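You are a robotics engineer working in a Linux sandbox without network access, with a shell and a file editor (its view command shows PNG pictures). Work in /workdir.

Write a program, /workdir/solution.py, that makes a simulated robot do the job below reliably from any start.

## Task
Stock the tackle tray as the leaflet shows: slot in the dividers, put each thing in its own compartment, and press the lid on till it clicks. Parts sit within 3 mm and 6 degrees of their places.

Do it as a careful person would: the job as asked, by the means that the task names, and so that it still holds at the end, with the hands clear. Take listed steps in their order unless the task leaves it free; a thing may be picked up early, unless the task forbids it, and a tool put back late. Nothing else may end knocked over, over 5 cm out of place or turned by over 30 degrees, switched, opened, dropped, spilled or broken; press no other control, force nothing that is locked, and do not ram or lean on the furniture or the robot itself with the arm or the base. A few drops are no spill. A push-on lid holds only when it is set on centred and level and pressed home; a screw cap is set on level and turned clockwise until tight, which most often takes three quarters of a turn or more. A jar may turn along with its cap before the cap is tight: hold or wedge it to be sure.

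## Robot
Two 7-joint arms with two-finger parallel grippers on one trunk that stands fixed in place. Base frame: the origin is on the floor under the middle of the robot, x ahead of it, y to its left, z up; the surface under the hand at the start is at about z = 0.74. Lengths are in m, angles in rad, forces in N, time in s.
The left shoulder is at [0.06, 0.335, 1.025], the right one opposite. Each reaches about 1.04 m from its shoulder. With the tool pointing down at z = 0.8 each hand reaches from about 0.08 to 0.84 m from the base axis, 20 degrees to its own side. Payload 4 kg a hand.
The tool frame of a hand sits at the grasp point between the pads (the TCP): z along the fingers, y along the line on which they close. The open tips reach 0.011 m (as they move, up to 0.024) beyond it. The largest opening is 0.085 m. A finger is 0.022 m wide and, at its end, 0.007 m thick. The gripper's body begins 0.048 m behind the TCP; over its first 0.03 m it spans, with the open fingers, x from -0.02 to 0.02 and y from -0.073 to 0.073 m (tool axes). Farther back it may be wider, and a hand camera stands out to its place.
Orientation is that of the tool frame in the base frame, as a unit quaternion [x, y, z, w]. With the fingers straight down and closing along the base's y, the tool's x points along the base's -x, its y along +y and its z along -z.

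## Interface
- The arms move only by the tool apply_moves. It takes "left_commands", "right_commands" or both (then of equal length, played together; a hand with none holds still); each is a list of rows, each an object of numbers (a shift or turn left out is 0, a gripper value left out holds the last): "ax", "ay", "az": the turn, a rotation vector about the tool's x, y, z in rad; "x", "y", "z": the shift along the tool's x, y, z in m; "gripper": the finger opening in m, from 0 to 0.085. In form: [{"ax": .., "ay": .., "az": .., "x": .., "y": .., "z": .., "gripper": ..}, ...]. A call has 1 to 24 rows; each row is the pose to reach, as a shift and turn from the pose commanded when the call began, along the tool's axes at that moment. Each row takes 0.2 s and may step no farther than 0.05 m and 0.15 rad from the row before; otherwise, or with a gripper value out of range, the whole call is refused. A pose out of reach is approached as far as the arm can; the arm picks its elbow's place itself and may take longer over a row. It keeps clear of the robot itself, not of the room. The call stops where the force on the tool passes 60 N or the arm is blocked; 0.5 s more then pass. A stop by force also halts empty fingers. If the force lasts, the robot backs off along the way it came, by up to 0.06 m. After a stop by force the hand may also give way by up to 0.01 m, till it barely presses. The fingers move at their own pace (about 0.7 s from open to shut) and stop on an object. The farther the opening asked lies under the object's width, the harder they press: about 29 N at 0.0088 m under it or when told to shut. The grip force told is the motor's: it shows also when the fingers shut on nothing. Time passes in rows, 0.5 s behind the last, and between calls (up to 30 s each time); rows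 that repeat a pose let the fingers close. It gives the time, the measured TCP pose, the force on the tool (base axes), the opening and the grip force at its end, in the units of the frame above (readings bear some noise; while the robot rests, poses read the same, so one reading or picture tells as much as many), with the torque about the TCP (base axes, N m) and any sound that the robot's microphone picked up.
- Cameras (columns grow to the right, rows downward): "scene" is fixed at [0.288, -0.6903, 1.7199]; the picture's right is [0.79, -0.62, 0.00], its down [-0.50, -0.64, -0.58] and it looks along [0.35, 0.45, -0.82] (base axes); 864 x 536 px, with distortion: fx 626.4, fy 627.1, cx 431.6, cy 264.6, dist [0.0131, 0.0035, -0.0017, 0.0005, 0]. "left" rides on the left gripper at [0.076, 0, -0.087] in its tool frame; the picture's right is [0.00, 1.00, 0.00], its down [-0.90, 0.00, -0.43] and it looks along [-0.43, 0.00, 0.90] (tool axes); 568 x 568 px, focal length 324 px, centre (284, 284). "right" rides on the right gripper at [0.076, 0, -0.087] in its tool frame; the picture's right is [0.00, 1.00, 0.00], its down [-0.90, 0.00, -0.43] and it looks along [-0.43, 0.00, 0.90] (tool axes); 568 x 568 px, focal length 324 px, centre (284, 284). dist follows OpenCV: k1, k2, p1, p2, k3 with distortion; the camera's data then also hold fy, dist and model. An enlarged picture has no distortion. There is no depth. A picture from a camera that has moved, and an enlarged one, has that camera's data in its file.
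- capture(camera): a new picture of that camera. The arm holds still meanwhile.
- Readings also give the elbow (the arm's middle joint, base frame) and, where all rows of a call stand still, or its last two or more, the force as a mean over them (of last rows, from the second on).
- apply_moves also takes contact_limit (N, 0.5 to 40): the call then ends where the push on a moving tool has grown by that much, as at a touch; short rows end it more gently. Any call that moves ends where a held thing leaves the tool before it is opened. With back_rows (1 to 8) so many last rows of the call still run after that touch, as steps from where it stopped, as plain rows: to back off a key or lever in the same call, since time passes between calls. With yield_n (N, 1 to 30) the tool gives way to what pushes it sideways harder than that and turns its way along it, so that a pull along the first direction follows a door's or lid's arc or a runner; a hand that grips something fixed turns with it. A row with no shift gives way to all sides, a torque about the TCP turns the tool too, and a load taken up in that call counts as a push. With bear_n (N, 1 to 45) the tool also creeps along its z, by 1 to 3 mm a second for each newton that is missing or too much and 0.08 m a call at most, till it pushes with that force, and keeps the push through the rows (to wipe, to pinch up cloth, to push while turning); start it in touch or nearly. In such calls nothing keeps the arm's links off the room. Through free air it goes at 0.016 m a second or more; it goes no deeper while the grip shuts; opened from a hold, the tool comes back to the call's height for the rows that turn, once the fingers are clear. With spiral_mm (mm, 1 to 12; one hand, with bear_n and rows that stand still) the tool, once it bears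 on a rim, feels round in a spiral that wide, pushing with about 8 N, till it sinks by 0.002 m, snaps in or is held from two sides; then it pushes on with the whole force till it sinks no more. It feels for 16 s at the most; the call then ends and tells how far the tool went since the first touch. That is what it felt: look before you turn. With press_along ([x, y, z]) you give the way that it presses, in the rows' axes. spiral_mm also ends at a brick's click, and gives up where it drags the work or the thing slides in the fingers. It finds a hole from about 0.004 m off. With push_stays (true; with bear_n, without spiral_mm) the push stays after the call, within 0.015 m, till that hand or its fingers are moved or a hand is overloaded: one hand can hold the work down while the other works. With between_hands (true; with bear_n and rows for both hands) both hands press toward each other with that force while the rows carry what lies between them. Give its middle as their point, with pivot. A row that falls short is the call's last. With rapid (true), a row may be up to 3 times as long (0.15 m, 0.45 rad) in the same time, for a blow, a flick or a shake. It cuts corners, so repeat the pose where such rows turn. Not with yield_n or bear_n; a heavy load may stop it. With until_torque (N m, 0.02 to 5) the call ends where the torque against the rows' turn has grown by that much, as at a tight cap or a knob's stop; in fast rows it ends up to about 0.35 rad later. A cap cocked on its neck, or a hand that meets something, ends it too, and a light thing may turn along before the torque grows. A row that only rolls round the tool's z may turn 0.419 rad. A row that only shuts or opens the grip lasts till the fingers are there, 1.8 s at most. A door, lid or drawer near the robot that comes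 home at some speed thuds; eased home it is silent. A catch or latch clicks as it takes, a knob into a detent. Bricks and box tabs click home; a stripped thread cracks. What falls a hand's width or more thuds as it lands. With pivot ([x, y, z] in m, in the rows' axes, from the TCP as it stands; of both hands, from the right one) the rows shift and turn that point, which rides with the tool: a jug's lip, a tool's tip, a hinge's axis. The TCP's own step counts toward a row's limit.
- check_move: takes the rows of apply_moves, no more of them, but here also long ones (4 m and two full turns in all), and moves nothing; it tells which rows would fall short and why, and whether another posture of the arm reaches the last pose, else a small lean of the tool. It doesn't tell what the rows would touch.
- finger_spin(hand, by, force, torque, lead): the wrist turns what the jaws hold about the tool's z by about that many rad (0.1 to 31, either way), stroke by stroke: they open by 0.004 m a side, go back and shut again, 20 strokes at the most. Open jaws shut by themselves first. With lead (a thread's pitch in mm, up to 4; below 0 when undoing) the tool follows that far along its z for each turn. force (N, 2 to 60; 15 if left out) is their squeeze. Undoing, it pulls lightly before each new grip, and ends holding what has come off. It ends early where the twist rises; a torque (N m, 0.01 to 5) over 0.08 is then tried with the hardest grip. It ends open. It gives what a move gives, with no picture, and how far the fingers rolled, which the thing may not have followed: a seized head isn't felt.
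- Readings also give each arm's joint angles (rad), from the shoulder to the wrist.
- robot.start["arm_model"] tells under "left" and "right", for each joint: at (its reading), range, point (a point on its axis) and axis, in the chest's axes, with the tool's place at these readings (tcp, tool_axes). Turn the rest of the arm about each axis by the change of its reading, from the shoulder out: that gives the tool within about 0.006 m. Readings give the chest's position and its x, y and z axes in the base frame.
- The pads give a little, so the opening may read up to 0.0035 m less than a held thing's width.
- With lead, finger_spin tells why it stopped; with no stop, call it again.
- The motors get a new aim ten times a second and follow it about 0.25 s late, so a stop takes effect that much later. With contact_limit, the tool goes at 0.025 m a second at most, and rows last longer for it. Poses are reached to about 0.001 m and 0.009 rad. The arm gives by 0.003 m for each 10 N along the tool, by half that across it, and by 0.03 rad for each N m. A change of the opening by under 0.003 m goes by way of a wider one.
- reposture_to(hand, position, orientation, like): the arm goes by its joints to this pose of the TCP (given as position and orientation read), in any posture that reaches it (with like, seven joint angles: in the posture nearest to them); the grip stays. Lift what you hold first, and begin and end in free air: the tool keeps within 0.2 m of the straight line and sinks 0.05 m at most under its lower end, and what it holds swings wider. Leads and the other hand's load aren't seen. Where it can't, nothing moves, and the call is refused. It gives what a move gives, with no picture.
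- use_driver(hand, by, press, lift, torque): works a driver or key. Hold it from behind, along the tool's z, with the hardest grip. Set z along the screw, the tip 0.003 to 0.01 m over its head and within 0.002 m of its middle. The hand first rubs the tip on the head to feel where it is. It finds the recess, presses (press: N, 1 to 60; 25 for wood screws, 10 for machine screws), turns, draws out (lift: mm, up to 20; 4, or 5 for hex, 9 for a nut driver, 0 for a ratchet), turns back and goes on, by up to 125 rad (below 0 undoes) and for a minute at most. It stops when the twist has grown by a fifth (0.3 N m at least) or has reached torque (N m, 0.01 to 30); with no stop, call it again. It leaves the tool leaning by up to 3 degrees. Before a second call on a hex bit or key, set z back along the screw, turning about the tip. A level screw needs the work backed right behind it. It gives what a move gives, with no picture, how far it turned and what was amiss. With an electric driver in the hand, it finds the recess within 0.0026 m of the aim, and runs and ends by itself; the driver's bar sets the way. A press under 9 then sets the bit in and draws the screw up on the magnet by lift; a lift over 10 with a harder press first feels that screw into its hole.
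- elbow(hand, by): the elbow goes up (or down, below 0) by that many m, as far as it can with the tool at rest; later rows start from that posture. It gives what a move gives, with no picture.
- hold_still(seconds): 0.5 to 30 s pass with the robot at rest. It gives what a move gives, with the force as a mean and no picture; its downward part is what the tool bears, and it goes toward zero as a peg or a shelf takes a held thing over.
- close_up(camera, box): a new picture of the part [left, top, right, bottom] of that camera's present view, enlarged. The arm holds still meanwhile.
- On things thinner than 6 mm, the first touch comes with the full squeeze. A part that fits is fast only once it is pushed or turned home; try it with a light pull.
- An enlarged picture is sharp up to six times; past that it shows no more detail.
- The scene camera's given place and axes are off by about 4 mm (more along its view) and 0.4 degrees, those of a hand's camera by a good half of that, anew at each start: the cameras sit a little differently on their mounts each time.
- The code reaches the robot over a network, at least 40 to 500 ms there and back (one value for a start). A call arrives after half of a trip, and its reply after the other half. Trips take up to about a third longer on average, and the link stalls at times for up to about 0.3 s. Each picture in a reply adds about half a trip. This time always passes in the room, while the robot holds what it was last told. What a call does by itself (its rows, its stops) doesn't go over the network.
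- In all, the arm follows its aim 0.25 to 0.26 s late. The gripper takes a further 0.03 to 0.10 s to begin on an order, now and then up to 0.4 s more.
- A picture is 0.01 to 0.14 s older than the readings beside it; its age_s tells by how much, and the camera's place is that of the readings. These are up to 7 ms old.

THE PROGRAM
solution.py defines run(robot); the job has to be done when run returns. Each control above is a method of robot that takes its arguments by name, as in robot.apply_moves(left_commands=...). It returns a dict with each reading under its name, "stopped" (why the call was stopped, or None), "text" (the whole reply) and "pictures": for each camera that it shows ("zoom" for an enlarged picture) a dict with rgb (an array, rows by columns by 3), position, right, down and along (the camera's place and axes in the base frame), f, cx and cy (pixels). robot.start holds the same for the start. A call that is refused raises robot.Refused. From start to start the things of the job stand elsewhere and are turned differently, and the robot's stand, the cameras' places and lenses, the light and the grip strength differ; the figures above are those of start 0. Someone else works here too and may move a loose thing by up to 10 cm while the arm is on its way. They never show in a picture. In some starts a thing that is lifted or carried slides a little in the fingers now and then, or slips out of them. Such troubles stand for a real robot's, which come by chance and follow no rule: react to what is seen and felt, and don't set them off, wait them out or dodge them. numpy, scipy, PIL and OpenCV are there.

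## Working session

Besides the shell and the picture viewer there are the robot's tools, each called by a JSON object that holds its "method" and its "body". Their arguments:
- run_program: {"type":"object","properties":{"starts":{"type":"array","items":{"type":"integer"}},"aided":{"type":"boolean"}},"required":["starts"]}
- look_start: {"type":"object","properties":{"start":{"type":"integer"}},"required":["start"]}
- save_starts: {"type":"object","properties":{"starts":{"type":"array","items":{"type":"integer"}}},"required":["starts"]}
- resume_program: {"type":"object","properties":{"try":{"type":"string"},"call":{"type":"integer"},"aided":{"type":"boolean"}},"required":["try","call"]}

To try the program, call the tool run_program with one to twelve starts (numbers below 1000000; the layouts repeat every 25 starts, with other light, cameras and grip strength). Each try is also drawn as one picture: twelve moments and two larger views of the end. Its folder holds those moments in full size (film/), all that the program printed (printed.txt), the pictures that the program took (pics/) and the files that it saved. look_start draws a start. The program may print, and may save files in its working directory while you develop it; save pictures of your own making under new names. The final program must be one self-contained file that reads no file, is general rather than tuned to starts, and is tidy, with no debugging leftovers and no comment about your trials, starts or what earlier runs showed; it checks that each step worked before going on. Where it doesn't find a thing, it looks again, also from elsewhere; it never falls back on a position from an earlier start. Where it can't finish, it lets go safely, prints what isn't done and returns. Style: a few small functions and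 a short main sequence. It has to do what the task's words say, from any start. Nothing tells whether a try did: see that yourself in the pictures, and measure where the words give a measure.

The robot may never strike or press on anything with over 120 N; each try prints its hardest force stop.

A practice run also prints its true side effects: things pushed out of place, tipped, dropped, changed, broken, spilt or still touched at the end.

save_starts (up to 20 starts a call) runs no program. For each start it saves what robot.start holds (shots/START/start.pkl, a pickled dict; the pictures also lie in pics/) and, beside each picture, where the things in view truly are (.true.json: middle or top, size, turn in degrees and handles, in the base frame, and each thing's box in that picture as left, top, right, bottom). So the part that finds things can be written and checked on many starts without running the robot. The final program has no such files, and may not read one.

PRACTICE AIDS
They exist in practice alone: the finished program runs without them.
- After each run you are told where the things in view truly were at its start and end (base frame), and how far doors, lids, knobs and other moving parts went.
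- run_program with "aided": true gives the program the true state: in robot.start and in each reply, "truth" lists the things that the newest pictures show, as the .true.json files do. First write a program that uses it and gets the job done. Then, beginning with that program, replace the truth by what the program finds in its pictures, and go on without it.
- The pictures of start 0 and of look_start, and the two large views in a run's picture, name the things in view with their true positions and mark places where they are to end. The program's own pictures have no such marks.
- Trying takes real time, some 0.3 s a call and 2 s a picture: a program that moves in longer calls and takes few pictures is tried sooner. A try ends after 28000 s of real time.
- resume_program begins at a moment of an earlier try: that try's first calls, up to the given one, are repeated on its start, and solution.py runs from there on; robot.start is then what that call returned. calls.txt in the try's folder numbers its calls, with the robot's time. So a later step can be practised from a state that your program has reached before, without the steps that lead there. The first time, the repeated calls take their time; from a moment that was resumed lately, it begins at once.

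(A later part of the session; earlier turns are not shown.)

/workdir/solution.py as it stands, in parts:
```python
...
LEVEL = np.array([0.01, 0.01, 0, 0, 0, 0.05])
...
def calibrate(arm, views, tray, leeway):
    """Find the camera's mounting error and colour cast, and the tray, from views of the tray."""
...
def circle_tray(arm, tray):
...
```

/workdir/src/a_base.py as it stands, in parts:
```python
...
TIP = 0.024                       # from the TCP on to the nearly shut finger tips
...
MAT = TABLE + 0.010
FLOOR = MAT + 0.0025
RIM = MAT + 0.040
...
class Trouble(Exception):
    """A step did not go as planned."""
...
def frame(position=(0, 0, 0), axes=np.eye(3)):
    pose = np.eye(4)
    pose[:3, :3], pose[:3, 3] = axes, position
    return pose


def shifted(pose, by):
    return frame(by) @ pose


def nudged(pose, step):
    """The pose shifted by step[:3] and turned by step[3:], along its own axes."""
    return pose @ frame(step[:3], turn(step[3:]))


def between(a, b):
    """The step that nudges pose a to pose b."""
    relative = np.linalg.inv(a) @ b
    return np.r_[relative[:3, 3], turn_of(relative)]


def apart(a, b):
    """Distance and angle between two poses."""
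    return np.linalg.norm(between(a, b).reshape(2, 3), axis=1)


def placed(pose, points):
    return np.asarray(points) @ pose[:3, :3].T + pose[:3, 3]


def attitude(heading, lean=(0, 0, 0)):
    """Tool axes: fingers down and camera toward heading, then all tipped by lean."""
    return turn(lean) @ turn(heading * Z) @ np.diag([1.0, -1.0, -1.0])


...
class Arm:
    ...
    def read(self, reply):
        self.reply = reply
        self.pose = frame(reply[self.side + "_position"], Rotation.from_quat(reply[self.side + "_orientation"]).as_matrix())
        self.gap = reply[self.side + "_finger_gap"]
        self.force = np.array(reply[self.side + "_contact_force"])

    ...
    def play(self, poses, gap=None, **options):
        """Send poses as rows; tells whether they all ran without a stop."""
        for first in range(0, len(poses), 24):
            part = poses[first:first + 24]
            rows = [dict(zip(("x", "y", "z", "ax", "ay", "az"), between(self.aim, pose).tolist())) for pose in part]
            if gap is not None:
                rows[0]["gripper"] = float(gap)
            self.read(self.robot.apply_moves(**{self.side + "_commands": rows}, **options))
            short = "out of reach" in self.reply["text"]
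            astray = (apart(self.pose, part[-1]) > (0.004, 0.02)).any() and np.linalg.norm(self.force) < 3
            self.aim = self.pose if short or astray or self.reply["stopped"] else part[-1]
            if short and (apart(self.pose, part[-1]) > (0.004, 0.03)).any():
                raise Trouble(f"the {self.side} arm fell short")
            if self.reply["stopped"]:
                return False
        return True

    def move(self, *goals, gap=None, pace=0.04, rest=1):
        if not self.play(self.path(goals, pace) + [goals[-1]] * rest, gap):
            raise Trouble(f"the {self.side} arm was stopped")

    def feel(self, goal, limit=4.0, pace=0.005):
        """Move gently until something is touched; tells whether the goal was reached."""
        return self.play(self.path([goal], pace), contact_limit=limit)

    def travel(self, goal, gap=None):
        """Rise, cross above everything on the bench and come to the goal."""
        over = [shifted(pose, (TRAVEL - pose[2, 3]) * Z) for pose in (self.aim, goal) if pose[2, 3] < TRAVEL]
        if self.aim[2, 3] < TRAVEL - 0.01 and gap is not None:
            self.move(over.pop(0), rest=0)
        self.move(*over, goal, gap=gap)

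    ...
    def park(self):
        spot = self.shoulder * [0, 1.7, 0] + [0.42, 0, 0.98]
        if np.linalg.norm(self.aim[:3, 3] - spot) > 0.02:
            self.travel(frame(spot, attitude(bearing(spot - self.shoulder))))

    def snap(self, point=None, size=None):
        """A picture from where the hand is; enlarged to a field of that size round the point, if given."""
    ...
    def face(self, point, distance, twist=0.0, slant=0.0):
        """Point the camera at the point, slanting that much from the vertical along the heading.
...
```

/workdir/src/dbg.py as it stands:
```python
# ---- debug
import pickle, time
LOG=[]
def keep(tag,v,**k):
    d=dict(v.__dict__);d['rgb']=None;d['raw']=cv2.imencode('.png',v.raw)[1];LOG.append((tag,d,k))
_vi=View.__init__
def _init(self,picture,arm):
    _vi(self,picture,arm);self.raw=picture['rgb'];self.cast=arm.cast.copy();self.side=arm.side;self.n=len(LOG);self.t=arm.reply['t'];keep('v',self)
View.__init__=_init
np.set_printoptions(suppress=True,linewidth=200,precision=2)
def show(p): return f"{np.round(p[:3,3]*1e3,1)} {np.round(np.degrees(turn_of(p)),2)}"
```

View /workdir/view/a.jpg

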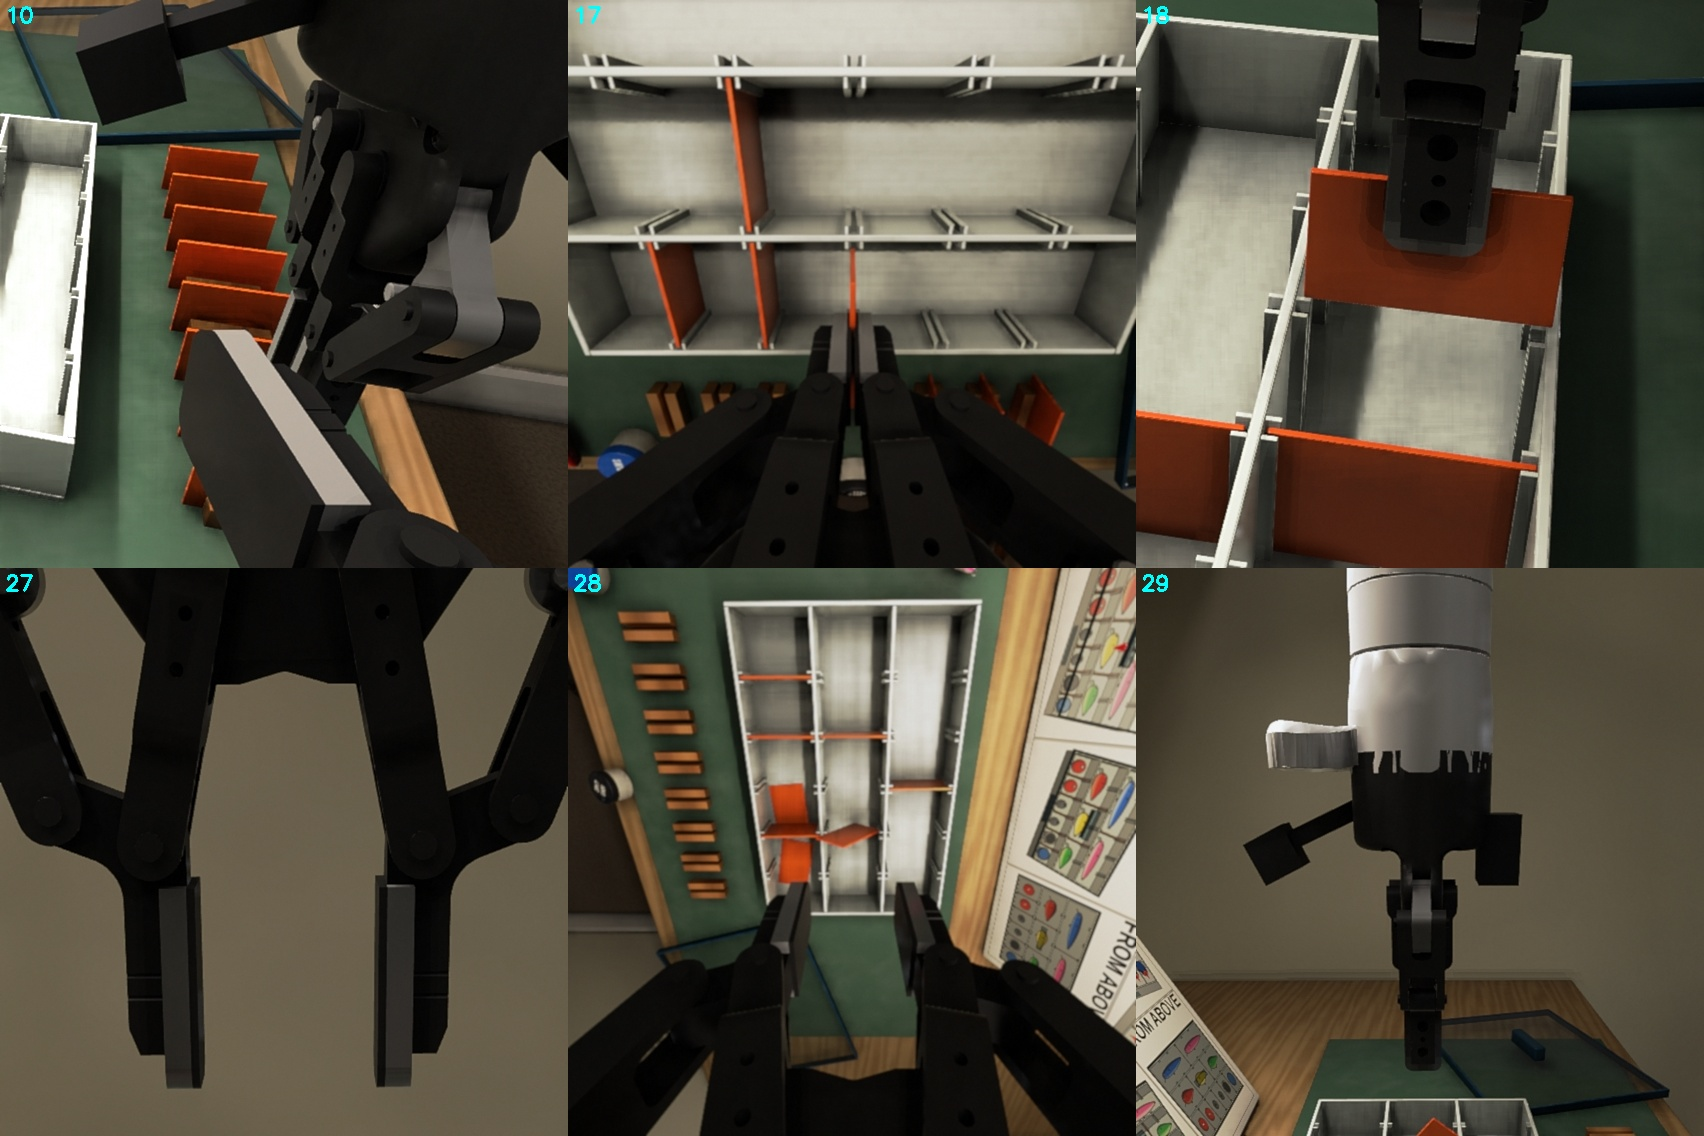

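```bash
cd /workdir; python3 - <<'E'
s=open('src/a_base.py').read()
a=s.index('            short = "out of reach"');b=s.index('    def move(')
s=s[:a]+'''            if "out of reach" in self.reply["text"] and (apart(self.pose, part[-1]) > (0.003, 0.02)).any() and not self.reply["stopped"]:
                self.aim = self.pose
                raise Trouble(f"the {self.side} arm fell short")
            if self.reply["stopped"]:
                self.aim = self.stopped_at([self.aim] + part) if "row's line" in self.reply["stopped"] else self.pose
                return False
            self.aim = part[-1]
        return True

    def stopped_at(self, poses):
        """The pose on the way through the poses that the tool has got to."""
        way = [nudged(a, k * between(a, b)) for a, b in zip(poses, poses[1:]) for k in np.linspace(0, 1, 21)]
        return min(way, key=lambda pose: apart(pose, self.pose) @ (1, 0.03))

'''+s[b:]
s=s.replace("FLOOR = MAT + 0.0025","FLOOR = MAT + 0.004")
open('src/a_base.py','w').write(s)
E
cat > src/x_fing.py <<'E'
def run(robot):
  M={}
  try:
    left,right=Arm(robot,'left'),Arm(robot,'right')
    left.park()
    tray=frame([.64,-.23,RIM])
    tray=calibrate(right,circle_tray(right,tray),tray,LEVEL*0);M['tray']=tray
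    A=attitude(np.pi/2)
    def probe(p,g,A=A):
        right.travel(frame(placed(tray,p)+[0,0,TIP+.006],A),gap=g)
        right.feel(shifted(right.aim,-.06*Z),3,.002);print(p,g,'tip z',round((right.pose[2,3]-TIP)*1e3,1),right.gap,right.force,round((right.aim[2,3]-TIP)*1e3,1))
        right.move(shifted(right.aim,.05*Z))
    probe((-.115,-.1,0),.0);probe((-.115,-.1,0),.03,attitude(0));probe((-.0304,.0225,0),.0,attitude(0))
    for g in (.004,.018,.022,.027,.030,.034,.040): probe((0,.0225,0),g)
    M['lid']=[]
    c=np.array([.59,-.61,.76])
    for tw,sl,d,pt in ((0,-.2,.3,c),(1.2,-.5,.25,c+[0,.05,0]),(-1.2,-.5,.25,c+[0,.05,0]),(0,.7,.25,c+[0,.05,0])):
        right.face(pt,d,tw,sl);M['lid']+=[right.snap().n,right.snap(c,.1).n,right.snap(np.array([.455,-.51,.755]),.08).n]
    right.park()
    c=np.array([.62,.1,.76]);left.face(c,.35);left.snap();print([t for t in robot.capture(camera='left')['truth'] if 'pot' in t['name']])
  finally:
    pickle.dump((LOG,M),open('log.pkl','wb'))
E
cat src/[a-h]_*.py src/dbg.py src/x_fing.py > solution.py
```

```text
(no output)
```

{"method": "run_program", "body": {"starts": [22], "aided": true}}

```text
start 22: the program ran to its end; ended at 141 s after 69 calls; force stops 0; side effects: none; picture: runs/011_start22/film.png
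truly, at the start (base frame, m): divider middle [0.47, -0.104, 0.767], turned 0.0 degrees; divider middle [0.47, -0.14, 0.767], turned 0.0 degrees; divider middle [0.47, -0.176, 0.767], turned 0.0 degrees; divider middle [0.47, -0.212, 0.767], turned 0.0 degrees; divider middle [0.47, -0.248, 0.767], turned 0.0 degrees; divider middle [0.47, -0.284, 0.767], turned 0.0 degrees; divider middle [0.47, -0.32, 0.767], turned 0.0 degrees; divider middle [0.47, -0.356, 0.767], turned 0.0 degrees; blue minnow lure middle [0.793, 0.014, 0.751], turned -158.0 degrees; pink minnow lure middle [0.635, -0.026, 0.758], turned 135.0 degrees; red crankbait middle [0.715, 0.159, 0.759], turned -81.0 degrees; yellow crankbait middle [0.597, 0.138, 0.759], turned 121.0 degrees; green crankbait middle [0.52, 0.118, 0.759], turned -17.0 degrees; round bobber middle [0.662, 0.1, 0.766], turned -36.0 degrees; round bobber middle [0.418, -0.051, 0.766], turned 83.0 degrees; bell sinker middle [0.785, 0.099, 0.752], turned -27.0 degrees
truly, at the end (base frame, m): divider middle [0.47, -0.104, 0.767], turned 0.0 degrees; divider middle [0.47, -0.14, 0.767], turned 0.0 degrees; divider middle [0.47, -0.176, 0.767], turned 0.0 degrees; divider middle [0.47, -0.212, 0.767], turned 0.0 degrees; divider middle [0.47, -0.248, 0.767], turned 0.0 degrees; divider middle [0.47, -0.284, 0.767], turned 0.0 degrees; divider middle [0.47, -0.32, 0.767], turned 0.0 degrees; divider middle [0.47, -0.356, 0.767], turned 0.0 degrees; blue minnow lure middle [0.793, 0.013, 0.751], turned -159.0 degrees; pink minnow lure middle [0.635, -0.026, 0.758], turned 135.0 degrees; red crankbait middle [0.715, 0.159, 0.759], turned -81.0 degrees; yellow crankbait middle [0.597, 0.138, 0.759], turned 121.0 degrees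; green crankbait middle [0.52, 0.118, 0.759], turned -17.0 degrees; round bobber middle [0.662, 0.1, 0.766], turned -36.0 degrees; round bobber middle [0.418, -0.051, 0.766], turned 83.0 degrees; bell sinker middle [0.785, 0.099, 0.752], turned -27.0 degrees
(-0.115, -0.1, 0) 0.0 tip z 750.1 0.0 [-0.3  0.7  0.8] 749.5
(-0.115, -0.1, 0) 0.03 tip z 749.7 0.0299 [-0.1  0.5  0.4] 749.5
(-0.0304, 0.0225, 0) 0.0 tip z 789.8 0.0 [-0.2 -1.4  1. ] 789.8
(0, 0.0225, 0) 0.004 tip z 754.3 0.0037 [ 0.8  0.2 -0.2] 754.3
(0, 0.0225, 0) 0.018 tip z 754.2 0.0179 [-0.1 -0.4  1.3] 754.2
(0, 0.0225, 0) 0.022 tip z 753.8 0.0221 [ 0.2 -0.3  1.1] 753.8
(0, 0.0225, 0) 0.027 tip z 753.7 0.0266 [-0.1  0.5  1.4] 753.7
(0, 0.0225, 0) 0.03 tip z 756.9 0.029 [-0.1 -0.1 -0.1] 756.9
(0, 0.0225, 0) 0.034 tip z 782.9 0.0341 [ 0.3 -0.5  1. ] 782.9
(0, 0.0225, 0) 0.04 tip z 782.6 0.0398 [0.8 0.2 1.5] 782.6
[]
```

```bash
cd /workdir && ls && ls src && cat src/a_base.py
```

```text
cal22.npy
fit0.py
geo0.py
lib0.py
mont.py
off.py
pics
runs
shots
solution.py
src
start0
t1.py
t2.py
t3.py
view
a_base.py
b_tray.py
c_div.py
dbg.py
x_collect.py
x_div.py
x_fing.py
"""Stock the tackle tray as the leaflet shows: dividers, then tackle, then the lid."""
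import itertools
from dataclasses import dataclass

import cv2
import numpy as np
from scipy import ndimage
from scipy.optimize import least_squares
from scipy.spatial.transform import Rotation

# The robot (lengths in m, angles in rad).
SHOULDER = {"left": np.array([0.06, 0.335, 1.025]), "right": np.array([0.06, -0.335, 1.025])}
WRIST = 0.31                      # from the TCP back to the wrist
STRETCH = (0.30, 0.715)           # usable distances from shoulder to wrist
TIP = 0.024                       # from the TCP on to the nearly shut finger tips
CAMERA = np.array([0.076, 0.0, -0.087])
CAMERA_TILT, FOCAL, SIDE = 0.445, 323.8, 568

# Heights of the table, the mat on it and the tray on that.
TABLE = 0.74
MAT = TABLE + 0.010
FLOOR = MAT + 0.004
RIM = MAT + 0.040
TRAVEL = RIM + 0.07

X, Y, Z = np.eye(3)


class Trouble(Exception):
    """A step did not go as planned."""


# ---------------------------------------------------------------- geometry

def unit(v):
    return v / np.maximum(np.linalg.norm(v, axis=-1, keepdims=True), 1e-12)


def wrap(angle):
    return (angle + np.pi) % (2 * np.pi) - np.pi


def bearing(v):
    return np.arctan2(v[1], v[0])


def turn(vector):
    return Rotation.from_rotvec(vector).as_matrix()


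def turn_of(matrix):
    return Rotation.from_matrix(matrix[:3, :3]).as_rotvec()


def swing(a, b):
    """The shortest turn that takes direction a to b, as a rotation vector."""
    axis = np.cross(a, b)
    return unit(axis) * np.arctan2(np.linalg.norm(axis), a @ b)


def frame(position=(0, 0, 0), axes=np.eye(3)):
    pose = np.eye(4)
    pose[:3, :3], pose[:3, 3] = axes, position
    return pose


def shifted(pose, by):
    return frame(by) @ pose


def nudged(pose, step):
    """The pose shifted by step[:3] and turned by step[3:], along its own axes."""
    return pose @ frame(step[:3], turn(step[3:]))


def between(a, b):
    """The step that nudges pose a to pose b."""
    relative = np.linalg.inv(a) @ b
    return np.r_[relative[:3, 3], turn_of(relative)]


def apart(a, b):
    """Distance and angle between two poses."""
    return np.linalg.norm(between(a, b).reshape(2, 3), axis=1)


def placed(pose, points):
    return np.asarray(points) @ pose[:3, :3].T + pose[:3, 3]


def attitude(heading, lean=(0, 0, 0)):
    """Tool axes: fingers down and camera toward heading, then all tipped by lean."""
    return turn(lean) @ turn(heading * Z) @ np.diag([1.0, -1.0, -1.0])


def box(low, high):
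    return np.array(list(itertools.product(*zip(low, high))), float)


# ---------------------------------------------------------------- pictures

class View:
    """A hand camera's picture, with the camera's mounting error and colour cast taken out."""

    def __init__(self, picture, arm):
        axes = np.array([picture["right"], picture["down"], picture["along"]]).T
        self.given = frame(picture["position"], turn(turn_of(axes)))
        self.pose = nudged(self.given, arm.mount)
        self.rgb = picture["rgb"].astype(np.float32) / arm.cast
        self.focal = picture["f"]
        self.centre = np.array([picture["cx"], picture["cy"]]) - 0.5
        self.tool, self.gap = arm.pose, arm.gap

    def project(self, points, camera=None):
        camera = self.pose if camera is None else camera
        local = (points - camera[:3, 3]) @ camera[:3, :3]
        return local[..., :2] / np.maximum(local[..., 2:], 1e-3) * self.focal + self.centre

    def shows(self, points):
        """Which points lie in the picture and not behind the camera's own gripper."""
        pixels = self.project(points)
        inside = ((pixels > 2) & (pixels < np.array(self.rgb.shape[1::-1]) - 3)).all(-1)
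        across, down = np.moveaxis((pixels - self.centre) / self.focal, -1, 0)
        return inside & ((down < 0.04 + self.gap) | ((abs(across) < 7 * (self.gap / 2 - 0.003)) & (down < 0.6)))

    def colours(self, points):
        return sample(self.rgb, self.project(points))


def sample(image, pixels):
    pixels = pixels.astype(np.float32)
    return cv2.remap(image, pixels[..., 0], pixels[..., 1], cv2.INTER_LINEAR, borderMode=cv2.BORDER_REPLICATE)


class Grid:
    """A level patch of the bench, cut into square cells."""

    def __init__(self, middle, half, cell=0.001):
        self.cell, self.corner = cell, np.asarray(middle[:2]) - half
        self.shape = tuple(np.round(2 * np.broadcast_to(half, 2) / cell).astype(int))

    def points(self, z, cells=None):
        cells = np.moveaxis(np.indices(self.shape), 0, -1) if cells is None else np.asarray(cells)
        return np.concatenate([self.corner + cells * self.cell, np.full(cells.shape[:-1] + (1,), z)], -1)

    def cells(self, points):
        cells = np.round((points[..., :2] - self.corner) / self.cell).astype(np.int32)
        return np.clip(cells, 0, np.array(self.shape, np.int32) - 1)

    def picture(self, view, z):
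        """The view as seen from straight above, true for height z, and where it is valid."""
        points = self.points(z)
        return view.colours(points), view.shows(points)


def find_pattern(grid, response, z, points, yaws):
    """The level pose at which the pattern of points best matches a response map, and how well."""
    half = np.linalg.norm(points[:, :2], axis=1).max() + 0.01
    patch, best = Grid((0, 0), half, grid.cell), (-1.0, None)
    response = np.pad(cv2.GaussianBlur(response.astype(np.float32), (0, 0), 1), patch.shape[0] // 2)
    for yaw in yaws:
        pattern = np.zeros(patch.shape, np.float32)
        pattern[tuple(patch.cells(points @ turn(yaw * Z).T).T)] = 1
        match = cv2.matchTemplate(response, pattern / pattern.sum(), cv2.TM_CCORR)
        if match.max() > best[0]:
            best = match.max(), frame(grid.points(z, np.unravel_index(match.argmax(), match.shape)), turn(yaw * Z))
    return best[::-1]


def find_edges(view, image, points, inward, reach):
    """Search across an outline for its edges; inward holds its normals in the picture.

    A grey image has to grow brighter inward; in a colour image any change counts.
    Gives the edges' pixels and strengths."""
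    scale = view.focal / np.linalg.norm(points.mean(0) - view.pose[:3, 3])
    span = max(2.0, reach * scale) + 1
    steps = np.arange(-span, span, 0.5)
    lines = view.project(points)[:, None] + inward[:, None] * steps[:, None]
    along = inward[:, None, ::-1] * [-1, 1]
    profile = np.mean([sample(image, lines + k * along) for k in (-2, -1, 0, 1, 2)], axis=0)
    slope = 2 * ndimage.gaussian_filter1d(profile, 1.5, axis=1, order=1, mode="nearest")
    slope = slope if slope.ndim == 2 else np.linalg.norm(slope, axis=2)
    peak = 1 + (slope * (1 - 0.6 * (steps / span) ** 2))[:, 1:-1].argmax(1)
    before, top, after = (slope[np.arange(len(peak)), peak + k] for k in (-1, 0, 1))
    offset = steps[peak] + 0.5 * np.clip(0.5 * (before - after) / np.minimum(before - 2 * top + after, -1e-9), -1, 1)
    return view.project(points) + inward * offset[:, None], top * view.shows(points)


def along_lines(lines, spacing):
    """Points along lines given as (start, end), and the lines' directions there."""
    rows = []
    for start, end in np.array(lines, float):
        count = max(2, round(np.linalg.norm(end - start) / spacing))
        rows += [(point, unit(end - start)) for point in np.linspace(start, end, count)]
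    return np.moveaxis(np.array(rows), 1, 0)


def match_strips(view, image, pose, strips, width, reach, least):
    """Pair the middles of level, bright strips with the picture: (view, points, pixels, normals)."""
    points, along = strips
    aside = np.cross(Z, along) * width / 2
    here = view.project(placed(pose, points))
    normal = unit(view.project(placed(pose, points + 1e-3 * along)) - here)[:, ::-1] * [1, -1]
    (one, rise), (other, fall) = (find_edges(view, image, placed(pose, points - k * aside), k * normal, reach) for k in (1, -1))
    expected = ((view.project(placed(pose, points + 2 * aside)) - here) * normal).sum(1)
    good = (np.minimum(rise, fall) > least) & (abs(((other - one) * normal).sum(1) - expected) < 1.5 + 0.3 * expected)
    return view, points[good], (one + other)[good] / 2, normal[good]


def outline(view, pose, shape, count=100):
    """Points evenly round a convex shape's silhouette, and the inward normals in the picture."""
    pixels = view.project(placed(pose, shape))
    hull = cv2.convexHull(pixels.astype(np.float32), returnPoints=False)[:, 0]
    hull = np.r_[hull, hull[0]]
    sides = np.diff(pixels[hull], axis=0)
    run = np.r_[0, np.cumsum(np.linalg.norm(sides, axis=1))]
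    at = (np.arange(count) + 0.5) / count * run[-1]
    points = np.stack([np.interp(at, run, shape[hull, k]) for k in range(3)], 1)
    return points, unit(sides[np.searchsorted(run, at) - 1])[:, ::-1] * [-1, 1]


def match_outline(view, image, pose, shape, reach, least):
    points, normal = outline(view, pose, shape)
    pixels, strength = find_edges(view, image, placed(pose, points), normal, reach)
    return view, points[strength > least], pixels[strength > least], normal[strength > least]


def misfit(matches, pose, mount=None):
    """How far, in mm, each matched point lies from its edge."""
    parts = []
    for view, points, pixels, normal in matches:
        camera = view.pose if mount is None else nudged(view.given, mount)
        points = placed(pose, points)
        size = 1000 * np.linalg.norm(points - view.pose[:3, 3], axis=1) / view.focal
        parts.append(((view.project(points, camera) - pixels) * normal).sum(1) * size)
    return np.concatenate(parts)


def solve(errors, leeway, reach):
    """Robust least squares for a step whose entries are expected to be of about the size leeway."""
    leeway, scale = np.asarray(leeway, float), 250 * reach

    def softened(x):
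        e = errors(x * leeway) / scale
        return np.r_[np.sign(e) * np.sqrt(np.log1p(e * e)), x]

    return least_squares(softened, np.zeros(len(leeway)), method="lm", max_nfev=12 * len(leeway), xtol=1e-4).x * leeway


def fit_pose(match, views, pose, leeway, reaches):
    """Draw a pose onto the edges that match() finds; gives it and the number of points that fit."""
    for reach in reaches:
        matches = [match(view, pose, reach) for view in views]
        pose = nudged(pose, solve(lambda step: misfit(matches, nudged(pose, step)), leeway, reach))
    return pose, (abs(misfit(matches, pose)) < 0.6).sum() / len(views)


# ---------------------------------------------------------------- arms

class Arm:
    def __init__(self, robot, side):
        self.robot, self.side, self.shoulder = robot, side, SHOULDER[side]
        self.mount, self.cast = np.zeros(6), np.ones(3, np.float32)
        self.read(robot.start)
        self.aim = self.pose

    def read(self, reply):
        self.reply = reply
        self.pose = frame(reply[self.side + "_position"], Rotation.from_quat(reply[self.side + "_orientation"]).as_matrix())
        self.gap = reply[self.side + "_finger_gap"]
        self.force = np.array(reply[self.side + "_contact_force"])

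    def wrist(self, pose):
        """The wrist's place, from the shoulder."""
        return pose[:3, 3] - WRIST * pose[:3, 2] - self.shoulder

    def angles(self, pose, roll=0.0):
        """Heading and lean of a tool pose, the heading unwound so that the wrist is rolled by about roll."""
        lean = swing(-Z, pose[:3, 2])
        middle = bearing(self.wrist(pose)) + roll
        return np.r_[middle + wrap(bearing(turn(-lean) @ pose[:3, 0]) - middle), lean]

    def reaches(self, pose):
        wrist = self.wrist(pose)
        return STRETCH[0] < np.linalg.norm(wrist) < STRETCH[1] and abs(self.angles(pose)[0] - bearing(wrist)) < 2.6

    def path(self, goals, pace):
        """Poses, a row apart, that lead through the goals without winding the wrist past its stop."""
        roll = self.reply[self.side + "_joint angles"][6] * (0.5 if self.side == "right" else -0.5)
        here, poses = np.r_[self.aim[:3, 3], self.angles(self.aim, roll)], []
        for goal in goals:
            there = np.r_[goal[:3, 3], self.angles(goal)]
            way = there - here
            rows = int(max(np.linalg.norm(way[:3]) / pace, (abs(way[3]) + np.linalg.norm(way[4:])) / 0.145)) + 1
            poses += [frame(s[:3], attitude(s[3], s[4:])) for s in np.linspace(here, there, rows + 1)[1:]]
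            here = there
        return poses

    def play(self, poses, gap=None, **options):
        """Send poses as rows; tells whether they all ran without a stop."""
        for first in range(0, len(poses), 24):
            part = poses[first:first + 24]
            rows = [dict(zip(("x", "y", "z", "ax", "ay", "az"), between(self.aim, pose).tolist())) for pose in part]
            if gap is not None:
                rows[0]["gripper"] = float(gap)
            self.read(self.robot.apply_moves(**{self.side + "_commands": rows}, **options))
            if "out of reach" in self.reply["text"] and (apart(self.pose, part[-1]) > (0.003, 0.02)).any() and not self.reply["stopped"]:
                self.aim = self.pose
                raise Trouble(f"the {self.side} arm fell short")
            if self.reply["stopped"]:
                self.aim = self.stopped_at([self.aim] + part) if "row's line" in self.reply["stopped"] else self.pose
                return False
            self.aim = part[-1]
        return True

    def stopped_at(self, poses):
        """The pose on the way through the poses that the tool has got to."""
        way = [nudged(a, k * between(a, b)) for a, b in zip(poses, poses[1:]) for k in np.linspace(0, 1, 21)]
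        return min(way, key=lambda pose: apart(pose, self.pose) @ (1, 0.03))

    def move(self, *goals, gap=None, pace=0.04, rest=1):
        if not self.play(self.path(goals, pace) + [goals[-1]] * rest, gap):
            raise Trouble(f"the {self.side} arm was stopped")

    def feel(self, goal, limit=4.0, pace=0.005):
        """Move gently until something is touched; tells whether the goal was reached."""
        return self.play(self.path([goal], pace), contact_limit=limit)

    def travel(self, goal, gap=None):
        """Rise, cross above everything on the bench and come to the goal."""
        over = [shifted(pose, (TRAVEL - pose[2, 3]) * Z) for pose in (self.aim, goal) if pose[2, 3] < TRAVEL]
        if self.aim[2, 3] < TRAVEL - 0.01 and gap is not None:
            self.move(over.pop(0), rest=0)
        self.move(*over, goal, gap=gap)

    def grip(self, gap):
        self.play([self.aim] * 2, gap)

    def park(self):
        spot = self.shoulder * [0, 1.7, 0] + [0.42, 0, 0.98]
        if np.linalg.norm(self.aim[:3, 3] - spot) > 0.02:
            self.travel(frame(spot, attitude(bearing(spot - self.shoulder))))

    def snap(self, point=None, size=None):
        """A picture from where the hand is; enlarged to a field of that size round the point, if given."""
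        if point is None:
            return View(self.robot.capture(camera=self.side)["pictures"][self.side], self)
        local = turn(CAMERA_TILT * Y) @ (placed(np.linalg.inv(self.pose), point) - CAMERA)
        half = int(np.clip(FOCAL * size / 2 * np.linalg.norm(local) / local[2] ** 2, 48, SIDE / 2))
        column, row = np.clip(SIDE / 2 + FOCAL * np.array([local[1], -local[0]]) / local[2], half, SIDE - half).astype(int).tolist()
        reply = self.robot.close_up(camera=self.side, box=[column - half, row - half, column + half, row + half])
        return View(reply["pictures"]["zoom"], self)

    def face(self, point, distance, twist=0.0, slant=0.0):
        """Point the camera at the point, slanting that much from the vertical along the heading.

        The heading is twist from straight out. Where reach demands it, the hand leans."""
        out = unit((point - self.shoulder) * [1, 1, 0])
        for lean in sorted(np.arange(-1.2, 0.6, 0.04), key=abs):
            axes = turn(lean * np.cross(Z, out)) @ attitude(bearing(out) + twist) @ turn((CAMERA_TILT + slant) * Y)
            pose = frame(point - axes @ (CAMERA + distance * turn(-CAMERA_TILT * Y) @ Z), axes)
            pose[2, 3] = max(pose[2, 3], TRAVEL)
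            if self.reaches(pose):
                return self.travel(pose, gap=0.085)
        raise Trouble(f"the {self.side} arm cannot look there")
```

```bash
cd /workdir && cat src/b_tray.py src/c_div.py src/dbg.py src/x_div.py && cat off.py mont.py
```

```text
# ---------------------------------------------------------------- the tray
# Its frame lies in the middle of its rim: x across the lanes, away from the robot; y along them.

TRAY_HALF = np.array([0.0925, 0.1375])
WALL, LANE, SLOT = 0.0025, 0.06083, 0.045
WALLS_X, ENDS_Y = LANE * np.array([-1.5, -0.5, 0.5, 1.5]), (TRAY_HALF[1] - WALL / 2) * np.array([-1, 1])
WALL_TOPS = along_lines([[(x, (k + 0.2) * SLOT, 0), (x, (k + 0.8) * SLOT, 0)] for x in WALLS_X for k in range(-3, 3)]
                        + [[(x - 0.024, y, 0), (x + 0.024, y, 0)] for x in (-LANE, 0, LANE) for y in ENDS_Y], 0.004)
RIB_TOPS = along_lines([[(x + side * 0.0255, y, -0.001), (x + side * 0.028, y, -0.001)] for x in (-LANE, 0, LANE)
                        for side in (-1, 1) for y in np.add.outer(SLOT * np.arange(-2, 3), [-0.0032, 0.0032]).flat], 1)
LEVEL = np.array([0.01, 0.01, 0, 0, 0, 0.05])


def match_tray(view, pose, reach):
    grey = view.rgb.mean(2)
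    walls = match_strips(view, grey, pose, WALL_TOPS, WALL, reach, 4)
    if reach > 0.0025:
        return walls
    ribs = match_strips(view, grey, pose, RIB_TOPS, 0.0013, reach, 4)
    return view, *(np.concatenate(pair) for pair in zip(walls[1:], ribs[1:]))


def spot_tray(view):
    """Roughly where the tray is: its wall tops make a ladder of thin white lines."""
    grid = Grid(view.pose[:3, 3], 0.4, 0.002)
    image, valid = grid.picture(view, RIM)
    thin = cv2.morphologyEx(image.min(2), cv2.MORPH_TOPHAT, np.ones((5, 5)))
    pose, score = find_pattern(grid, np.minimum(thin / 50, 1) * valid, RIM, WALL_TOPS[0], np.radians(np.arange(-45, 46, 1.5)))
    return pose if score > 0.2 else None


def find_tray(arm):
    for spot in ((0.66, -0.2), (0.66, -0.4), (0.66, 0.0), (0.5, -0.2)):
        arm.face(np.array([*spot, RIM]), 0.36, slant=-0.25)
        view = arm.snap()
        tray = spot_tray(view)
        if tray is not None:
            return tray, view
    raise Trouble("the tray was not found")


def calibrate(arm, views, tray, leeway):
    """Find the camera's mounting error and colour cast, and the tray, from views of the tray."""
    loose = [0.01] * 3 + [0.02] * 3
    poses = [fit_pose(match_tray, [view], tray, loose, (0.008, 0.004, 0.002))[0] for view in views]
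    matches = [match_tray(view, pose, 0.001) for view, pose in zip(views, poses)]
    for reach in (0.01, 0.003, 0.001):
        step = solve(lambda s: misfit(matches, nudged(tray, s[:6]), arm.mount + s[6:]), [*leeway, *loose], reach)
        tray, arm.mount = nudged(tray, step[:6]), arm.mount + step[6:]
    if np.median(abs(misfit(matches, tray, arm.mount))) > 0.4:
        raise Trouble(f"the {arm.side} camera's views of the tray disagree")
    white = np.median(views[-1].colours(placed(tray, Grid((0, 0.07), 0.05, 0.004).points(0))), axis=(0, 1))
    arm.cast = arm.cast * white / white.mean()
    return tray


def circle_tray(arm, tray):
    views = []
    for twist, slant, y in ((1.4, -0.3, 0.07), (0, -0.3, -0.07), (0, 0.2, 0.07), (-1.4, -0.3, 0.07)):
        point = placed(tray, (-0.02, y, 0))
        arm.face(point, 0.2, twist, slant)
        views.append(arm.snap(point, 0.2))
    return views


# ---------------------------------------------------------------- dividers

DIVIDER_HALF = np.array([0.02865, 0.001, 0.017])
DIVIDER = box(-DIVIDER_HALF, DIVIDER_HALF)
SLOTS = [(-1, 2), (-1, 1), (0, 1), (-1, 0), (1, 0), (-1, -1), (0, -1), (-1, -2)]      # lane, slot


def orange(rgb):
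    red, green, blue = np.moveaxis(cv2.GaussianBlur(rgb, (0, 0), 0.8), -1, 0)
    return ((red > 2.0 * green + 4) & (red > 2.5 * blue)).astype(np.float32)


def match_divider(view, pose, reach):
    if reach > 0.001:
        return match_outline(view, orange(view.rgb), pose, DIVIDER, reach, 0.15)
    return match_outline(view, view.rgb, pose, DIVIDER, reach, 4)


# ---- debug
import pickle, time
LOG=[]
def keep(tag,v,**k):
    d=dict(v.__dict__);d['rgb']=None;d['raw']=cv2.imencode('.png',v.raw)[1];LOG.append((tag,d,k))
_vi=View.__init__
def _init(self,picture,arm):
    _vi(self,picture,arm);self.raw=picture['rgb'];self.cast=arm.cast.copy();self.side=arm.side;self.n=len(LOG);self.t=arm.reply['t'];keep('v',self)
View.__init__=_init
np.set_printoptions(suppress=True,linewidth=200,precision=2)
def show(p): return f"{np.round(p[:3,3]*1e3,1)} {np.round(np.degrees(turn_of(p)),2)}"
def run(robot):
  M={}
  try:
    left,right=Arm(robot,'left'),Arm(robot,'right')
    left.park()
    tray,v=find_tray(right)
    tray=calibrate(right,circle_tray(right,tray),tray,LEVEL);print('tray',show(tray),right.mount*1e3,right.cast)
    M['tray']=tray
    right.park()
    t2=calibrate(left,circle_tray(left,tray),tray,LEVEL);print('left tray',show(t2),left.mount*1e3,left.cast)
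    left.face(tray[:3,3],.42,-1.35-bearing(tray[:3,3]-left.shoulder),.95);print(left.reply['left_joint angles'])
    D=[frame(placed(tray,(-.17,.126-.036*k,-.023))) for k in range(8)]
    for k,(d,(lane,slot)) in enumerate(zip(D,SLOTS)):
        goal=tray@frame((lane*LANE,slot*SLOT,FLOOR+.017-RIM))
        for lean in np.arange(0,.5,.03):
            A=attitude(0,-lean*Y);hold=frame([0,0,.003]-TIP*A[:,2],A)
            if right.reaches(shifted(goal@hold,.06*Z)):break
        g=d@hold
        right.travel(shifted(g,.05*Z),gap=.016)
        if k==0:
            right.snap();left.snap(right.pose[:3,3]+.03*Z,.16)
        r=right.feel(g);right.grip(0);print(k,lean,r,right.gap,right.force,right.reply['right_gripper_force'])
        right.travel(shifted(goal@hold,.0415*Z))
        vr=right.snap();vl=left.snap(goal[:3,3]+.03*Z,.13)
        tr=[fit_pose(match_tray,[v],tray,LEVEL,(.002,.001)) for v in (vr,vl)]
        for t,n in tr: print('   tray',between(tray,t)*1e3,n)
        tray=tr[0][0];goal=tray@frame((lane*LANE,slot*SLOT,FLOOR+.017-RIM))
        vl.pose=tray@np.linalg.inv(tr[1][0])@vl.pose
        e=right.pose@np.linalg.inv(hold)
        p,n=fit_pose(match_divider,[vl],e,[.005,.0001,.005,.002,.1,.002],(.004,.002,.0006,.0006))
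        print('   div',between(e,p)*1e3,n,'off',between(goal,p)*1e3)
        seat=goal@np.linalg.inv(p)@right.aim
        right.move(shifted(seat,.0395*Z))
        r=right.feel(shifted(seat,.033*Z),3,.001);print('   enter',r,right.force,between(seat,right.pose)*1e3,right.reply['stopped'])
        r=right.feel(shifted(seat,-.002*Z),5,.003);print('   seat',r,right.force,between(seat,right.pose)*1e3,[l for l in right.reply['text'].split('\n') if 'sound' in l or 'hear' in l])
        right.grip(.012);right.move(shifted(seat,.05*Z))
    right.move(frame(placed(tray,(0,0,.08)),attitude(1.57)),gap=.034);left.face(right.pose[:3,3],.42,-1.57-bearing(tray[:3,3]-left.shoulder),1.15);M['other']=right.pose
    right.move(frame(placed(tray,(0,0,.2)),attitude(1.57)),gap=.034);M['other']=right.pose;left.snap(right.pose[:3,3]+.02*Z,.1);right.snap()
    right.move(frame(placed(tray,(0,0,.12)),attitude(0)),gap=.034);M['other2']=right.pose;left.snap(right.pose[:3,3]+.1*Z,.3)
    right.face(tray[:3,3],.3);right.snap()
  finally:
    pickle.dump((LOG,M),open('log.pkl','wb'))
import glob,sys,os
def load_src(*names):
    return ''.join(open(f'/workdir/src/{n}.py').read() for n in names)
exec(''.join(open(f).read() for f in sorted(glob.glob('/workdir/src/[a-h]_*.py'))))
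import pickle,time
from mont import mont
np.set_printoptions(suppress=True,linewidth=200,precision=2)
def show(p): return f"{np.round(p[:3,3]*1e3,1)} {np.round(np.degrees(turn_of(p)),1)}"
def load(run):
    LOG,M=pickle.load(open(f'{run}/log.pkl','rb'));V=[]
    for tag,d,k in LOG:
        v=View.__new__(View);v.__dict__.update(d);v.raw=cv2.imdecode(d['raw'],1);v.rgb=v.raw.astype(np.float32)/d['cast'];V.append(v)
    return V,M
def u8(a): return np.ascontiguousarray(np.clip(a,0,255).astype(np.uint8))
import pickle,cv2,numpy as np,sys
def mont(ims,cols,out,labels=None):
    h=max(i.shape[0] for i in ims); w=max(i.shape[1] for i in ims)
    rows=(len(ims)+cols-1)//cols
    M=np.zeros((rows*h,cols*w,3),np.uint8)
    for k,i in enumerate(ims):
        i=np.ascontiguousarray(i).copy()
        if labels: cv2.putText(i,str(labels[k]),(5,22),0,0.7,(0,255,255),2)
        M[k//cols*h:k//cols*h+i.shape[0],k%cols*w:k%cols*w+i.shape[1]]=i
    cv2.imwrite(out,M[...,::-1])
if __name__=='__main__':
    for g in range(0,25,6):
        ss=list(range(g,min(g+6,25)))
        mont([pickle.load(open(f'shots/{s}/start.pkl','rb'))['pictures']['scene']['rgb'] for s in ss],2,f'view/scene{g}.jpg',ss)
```

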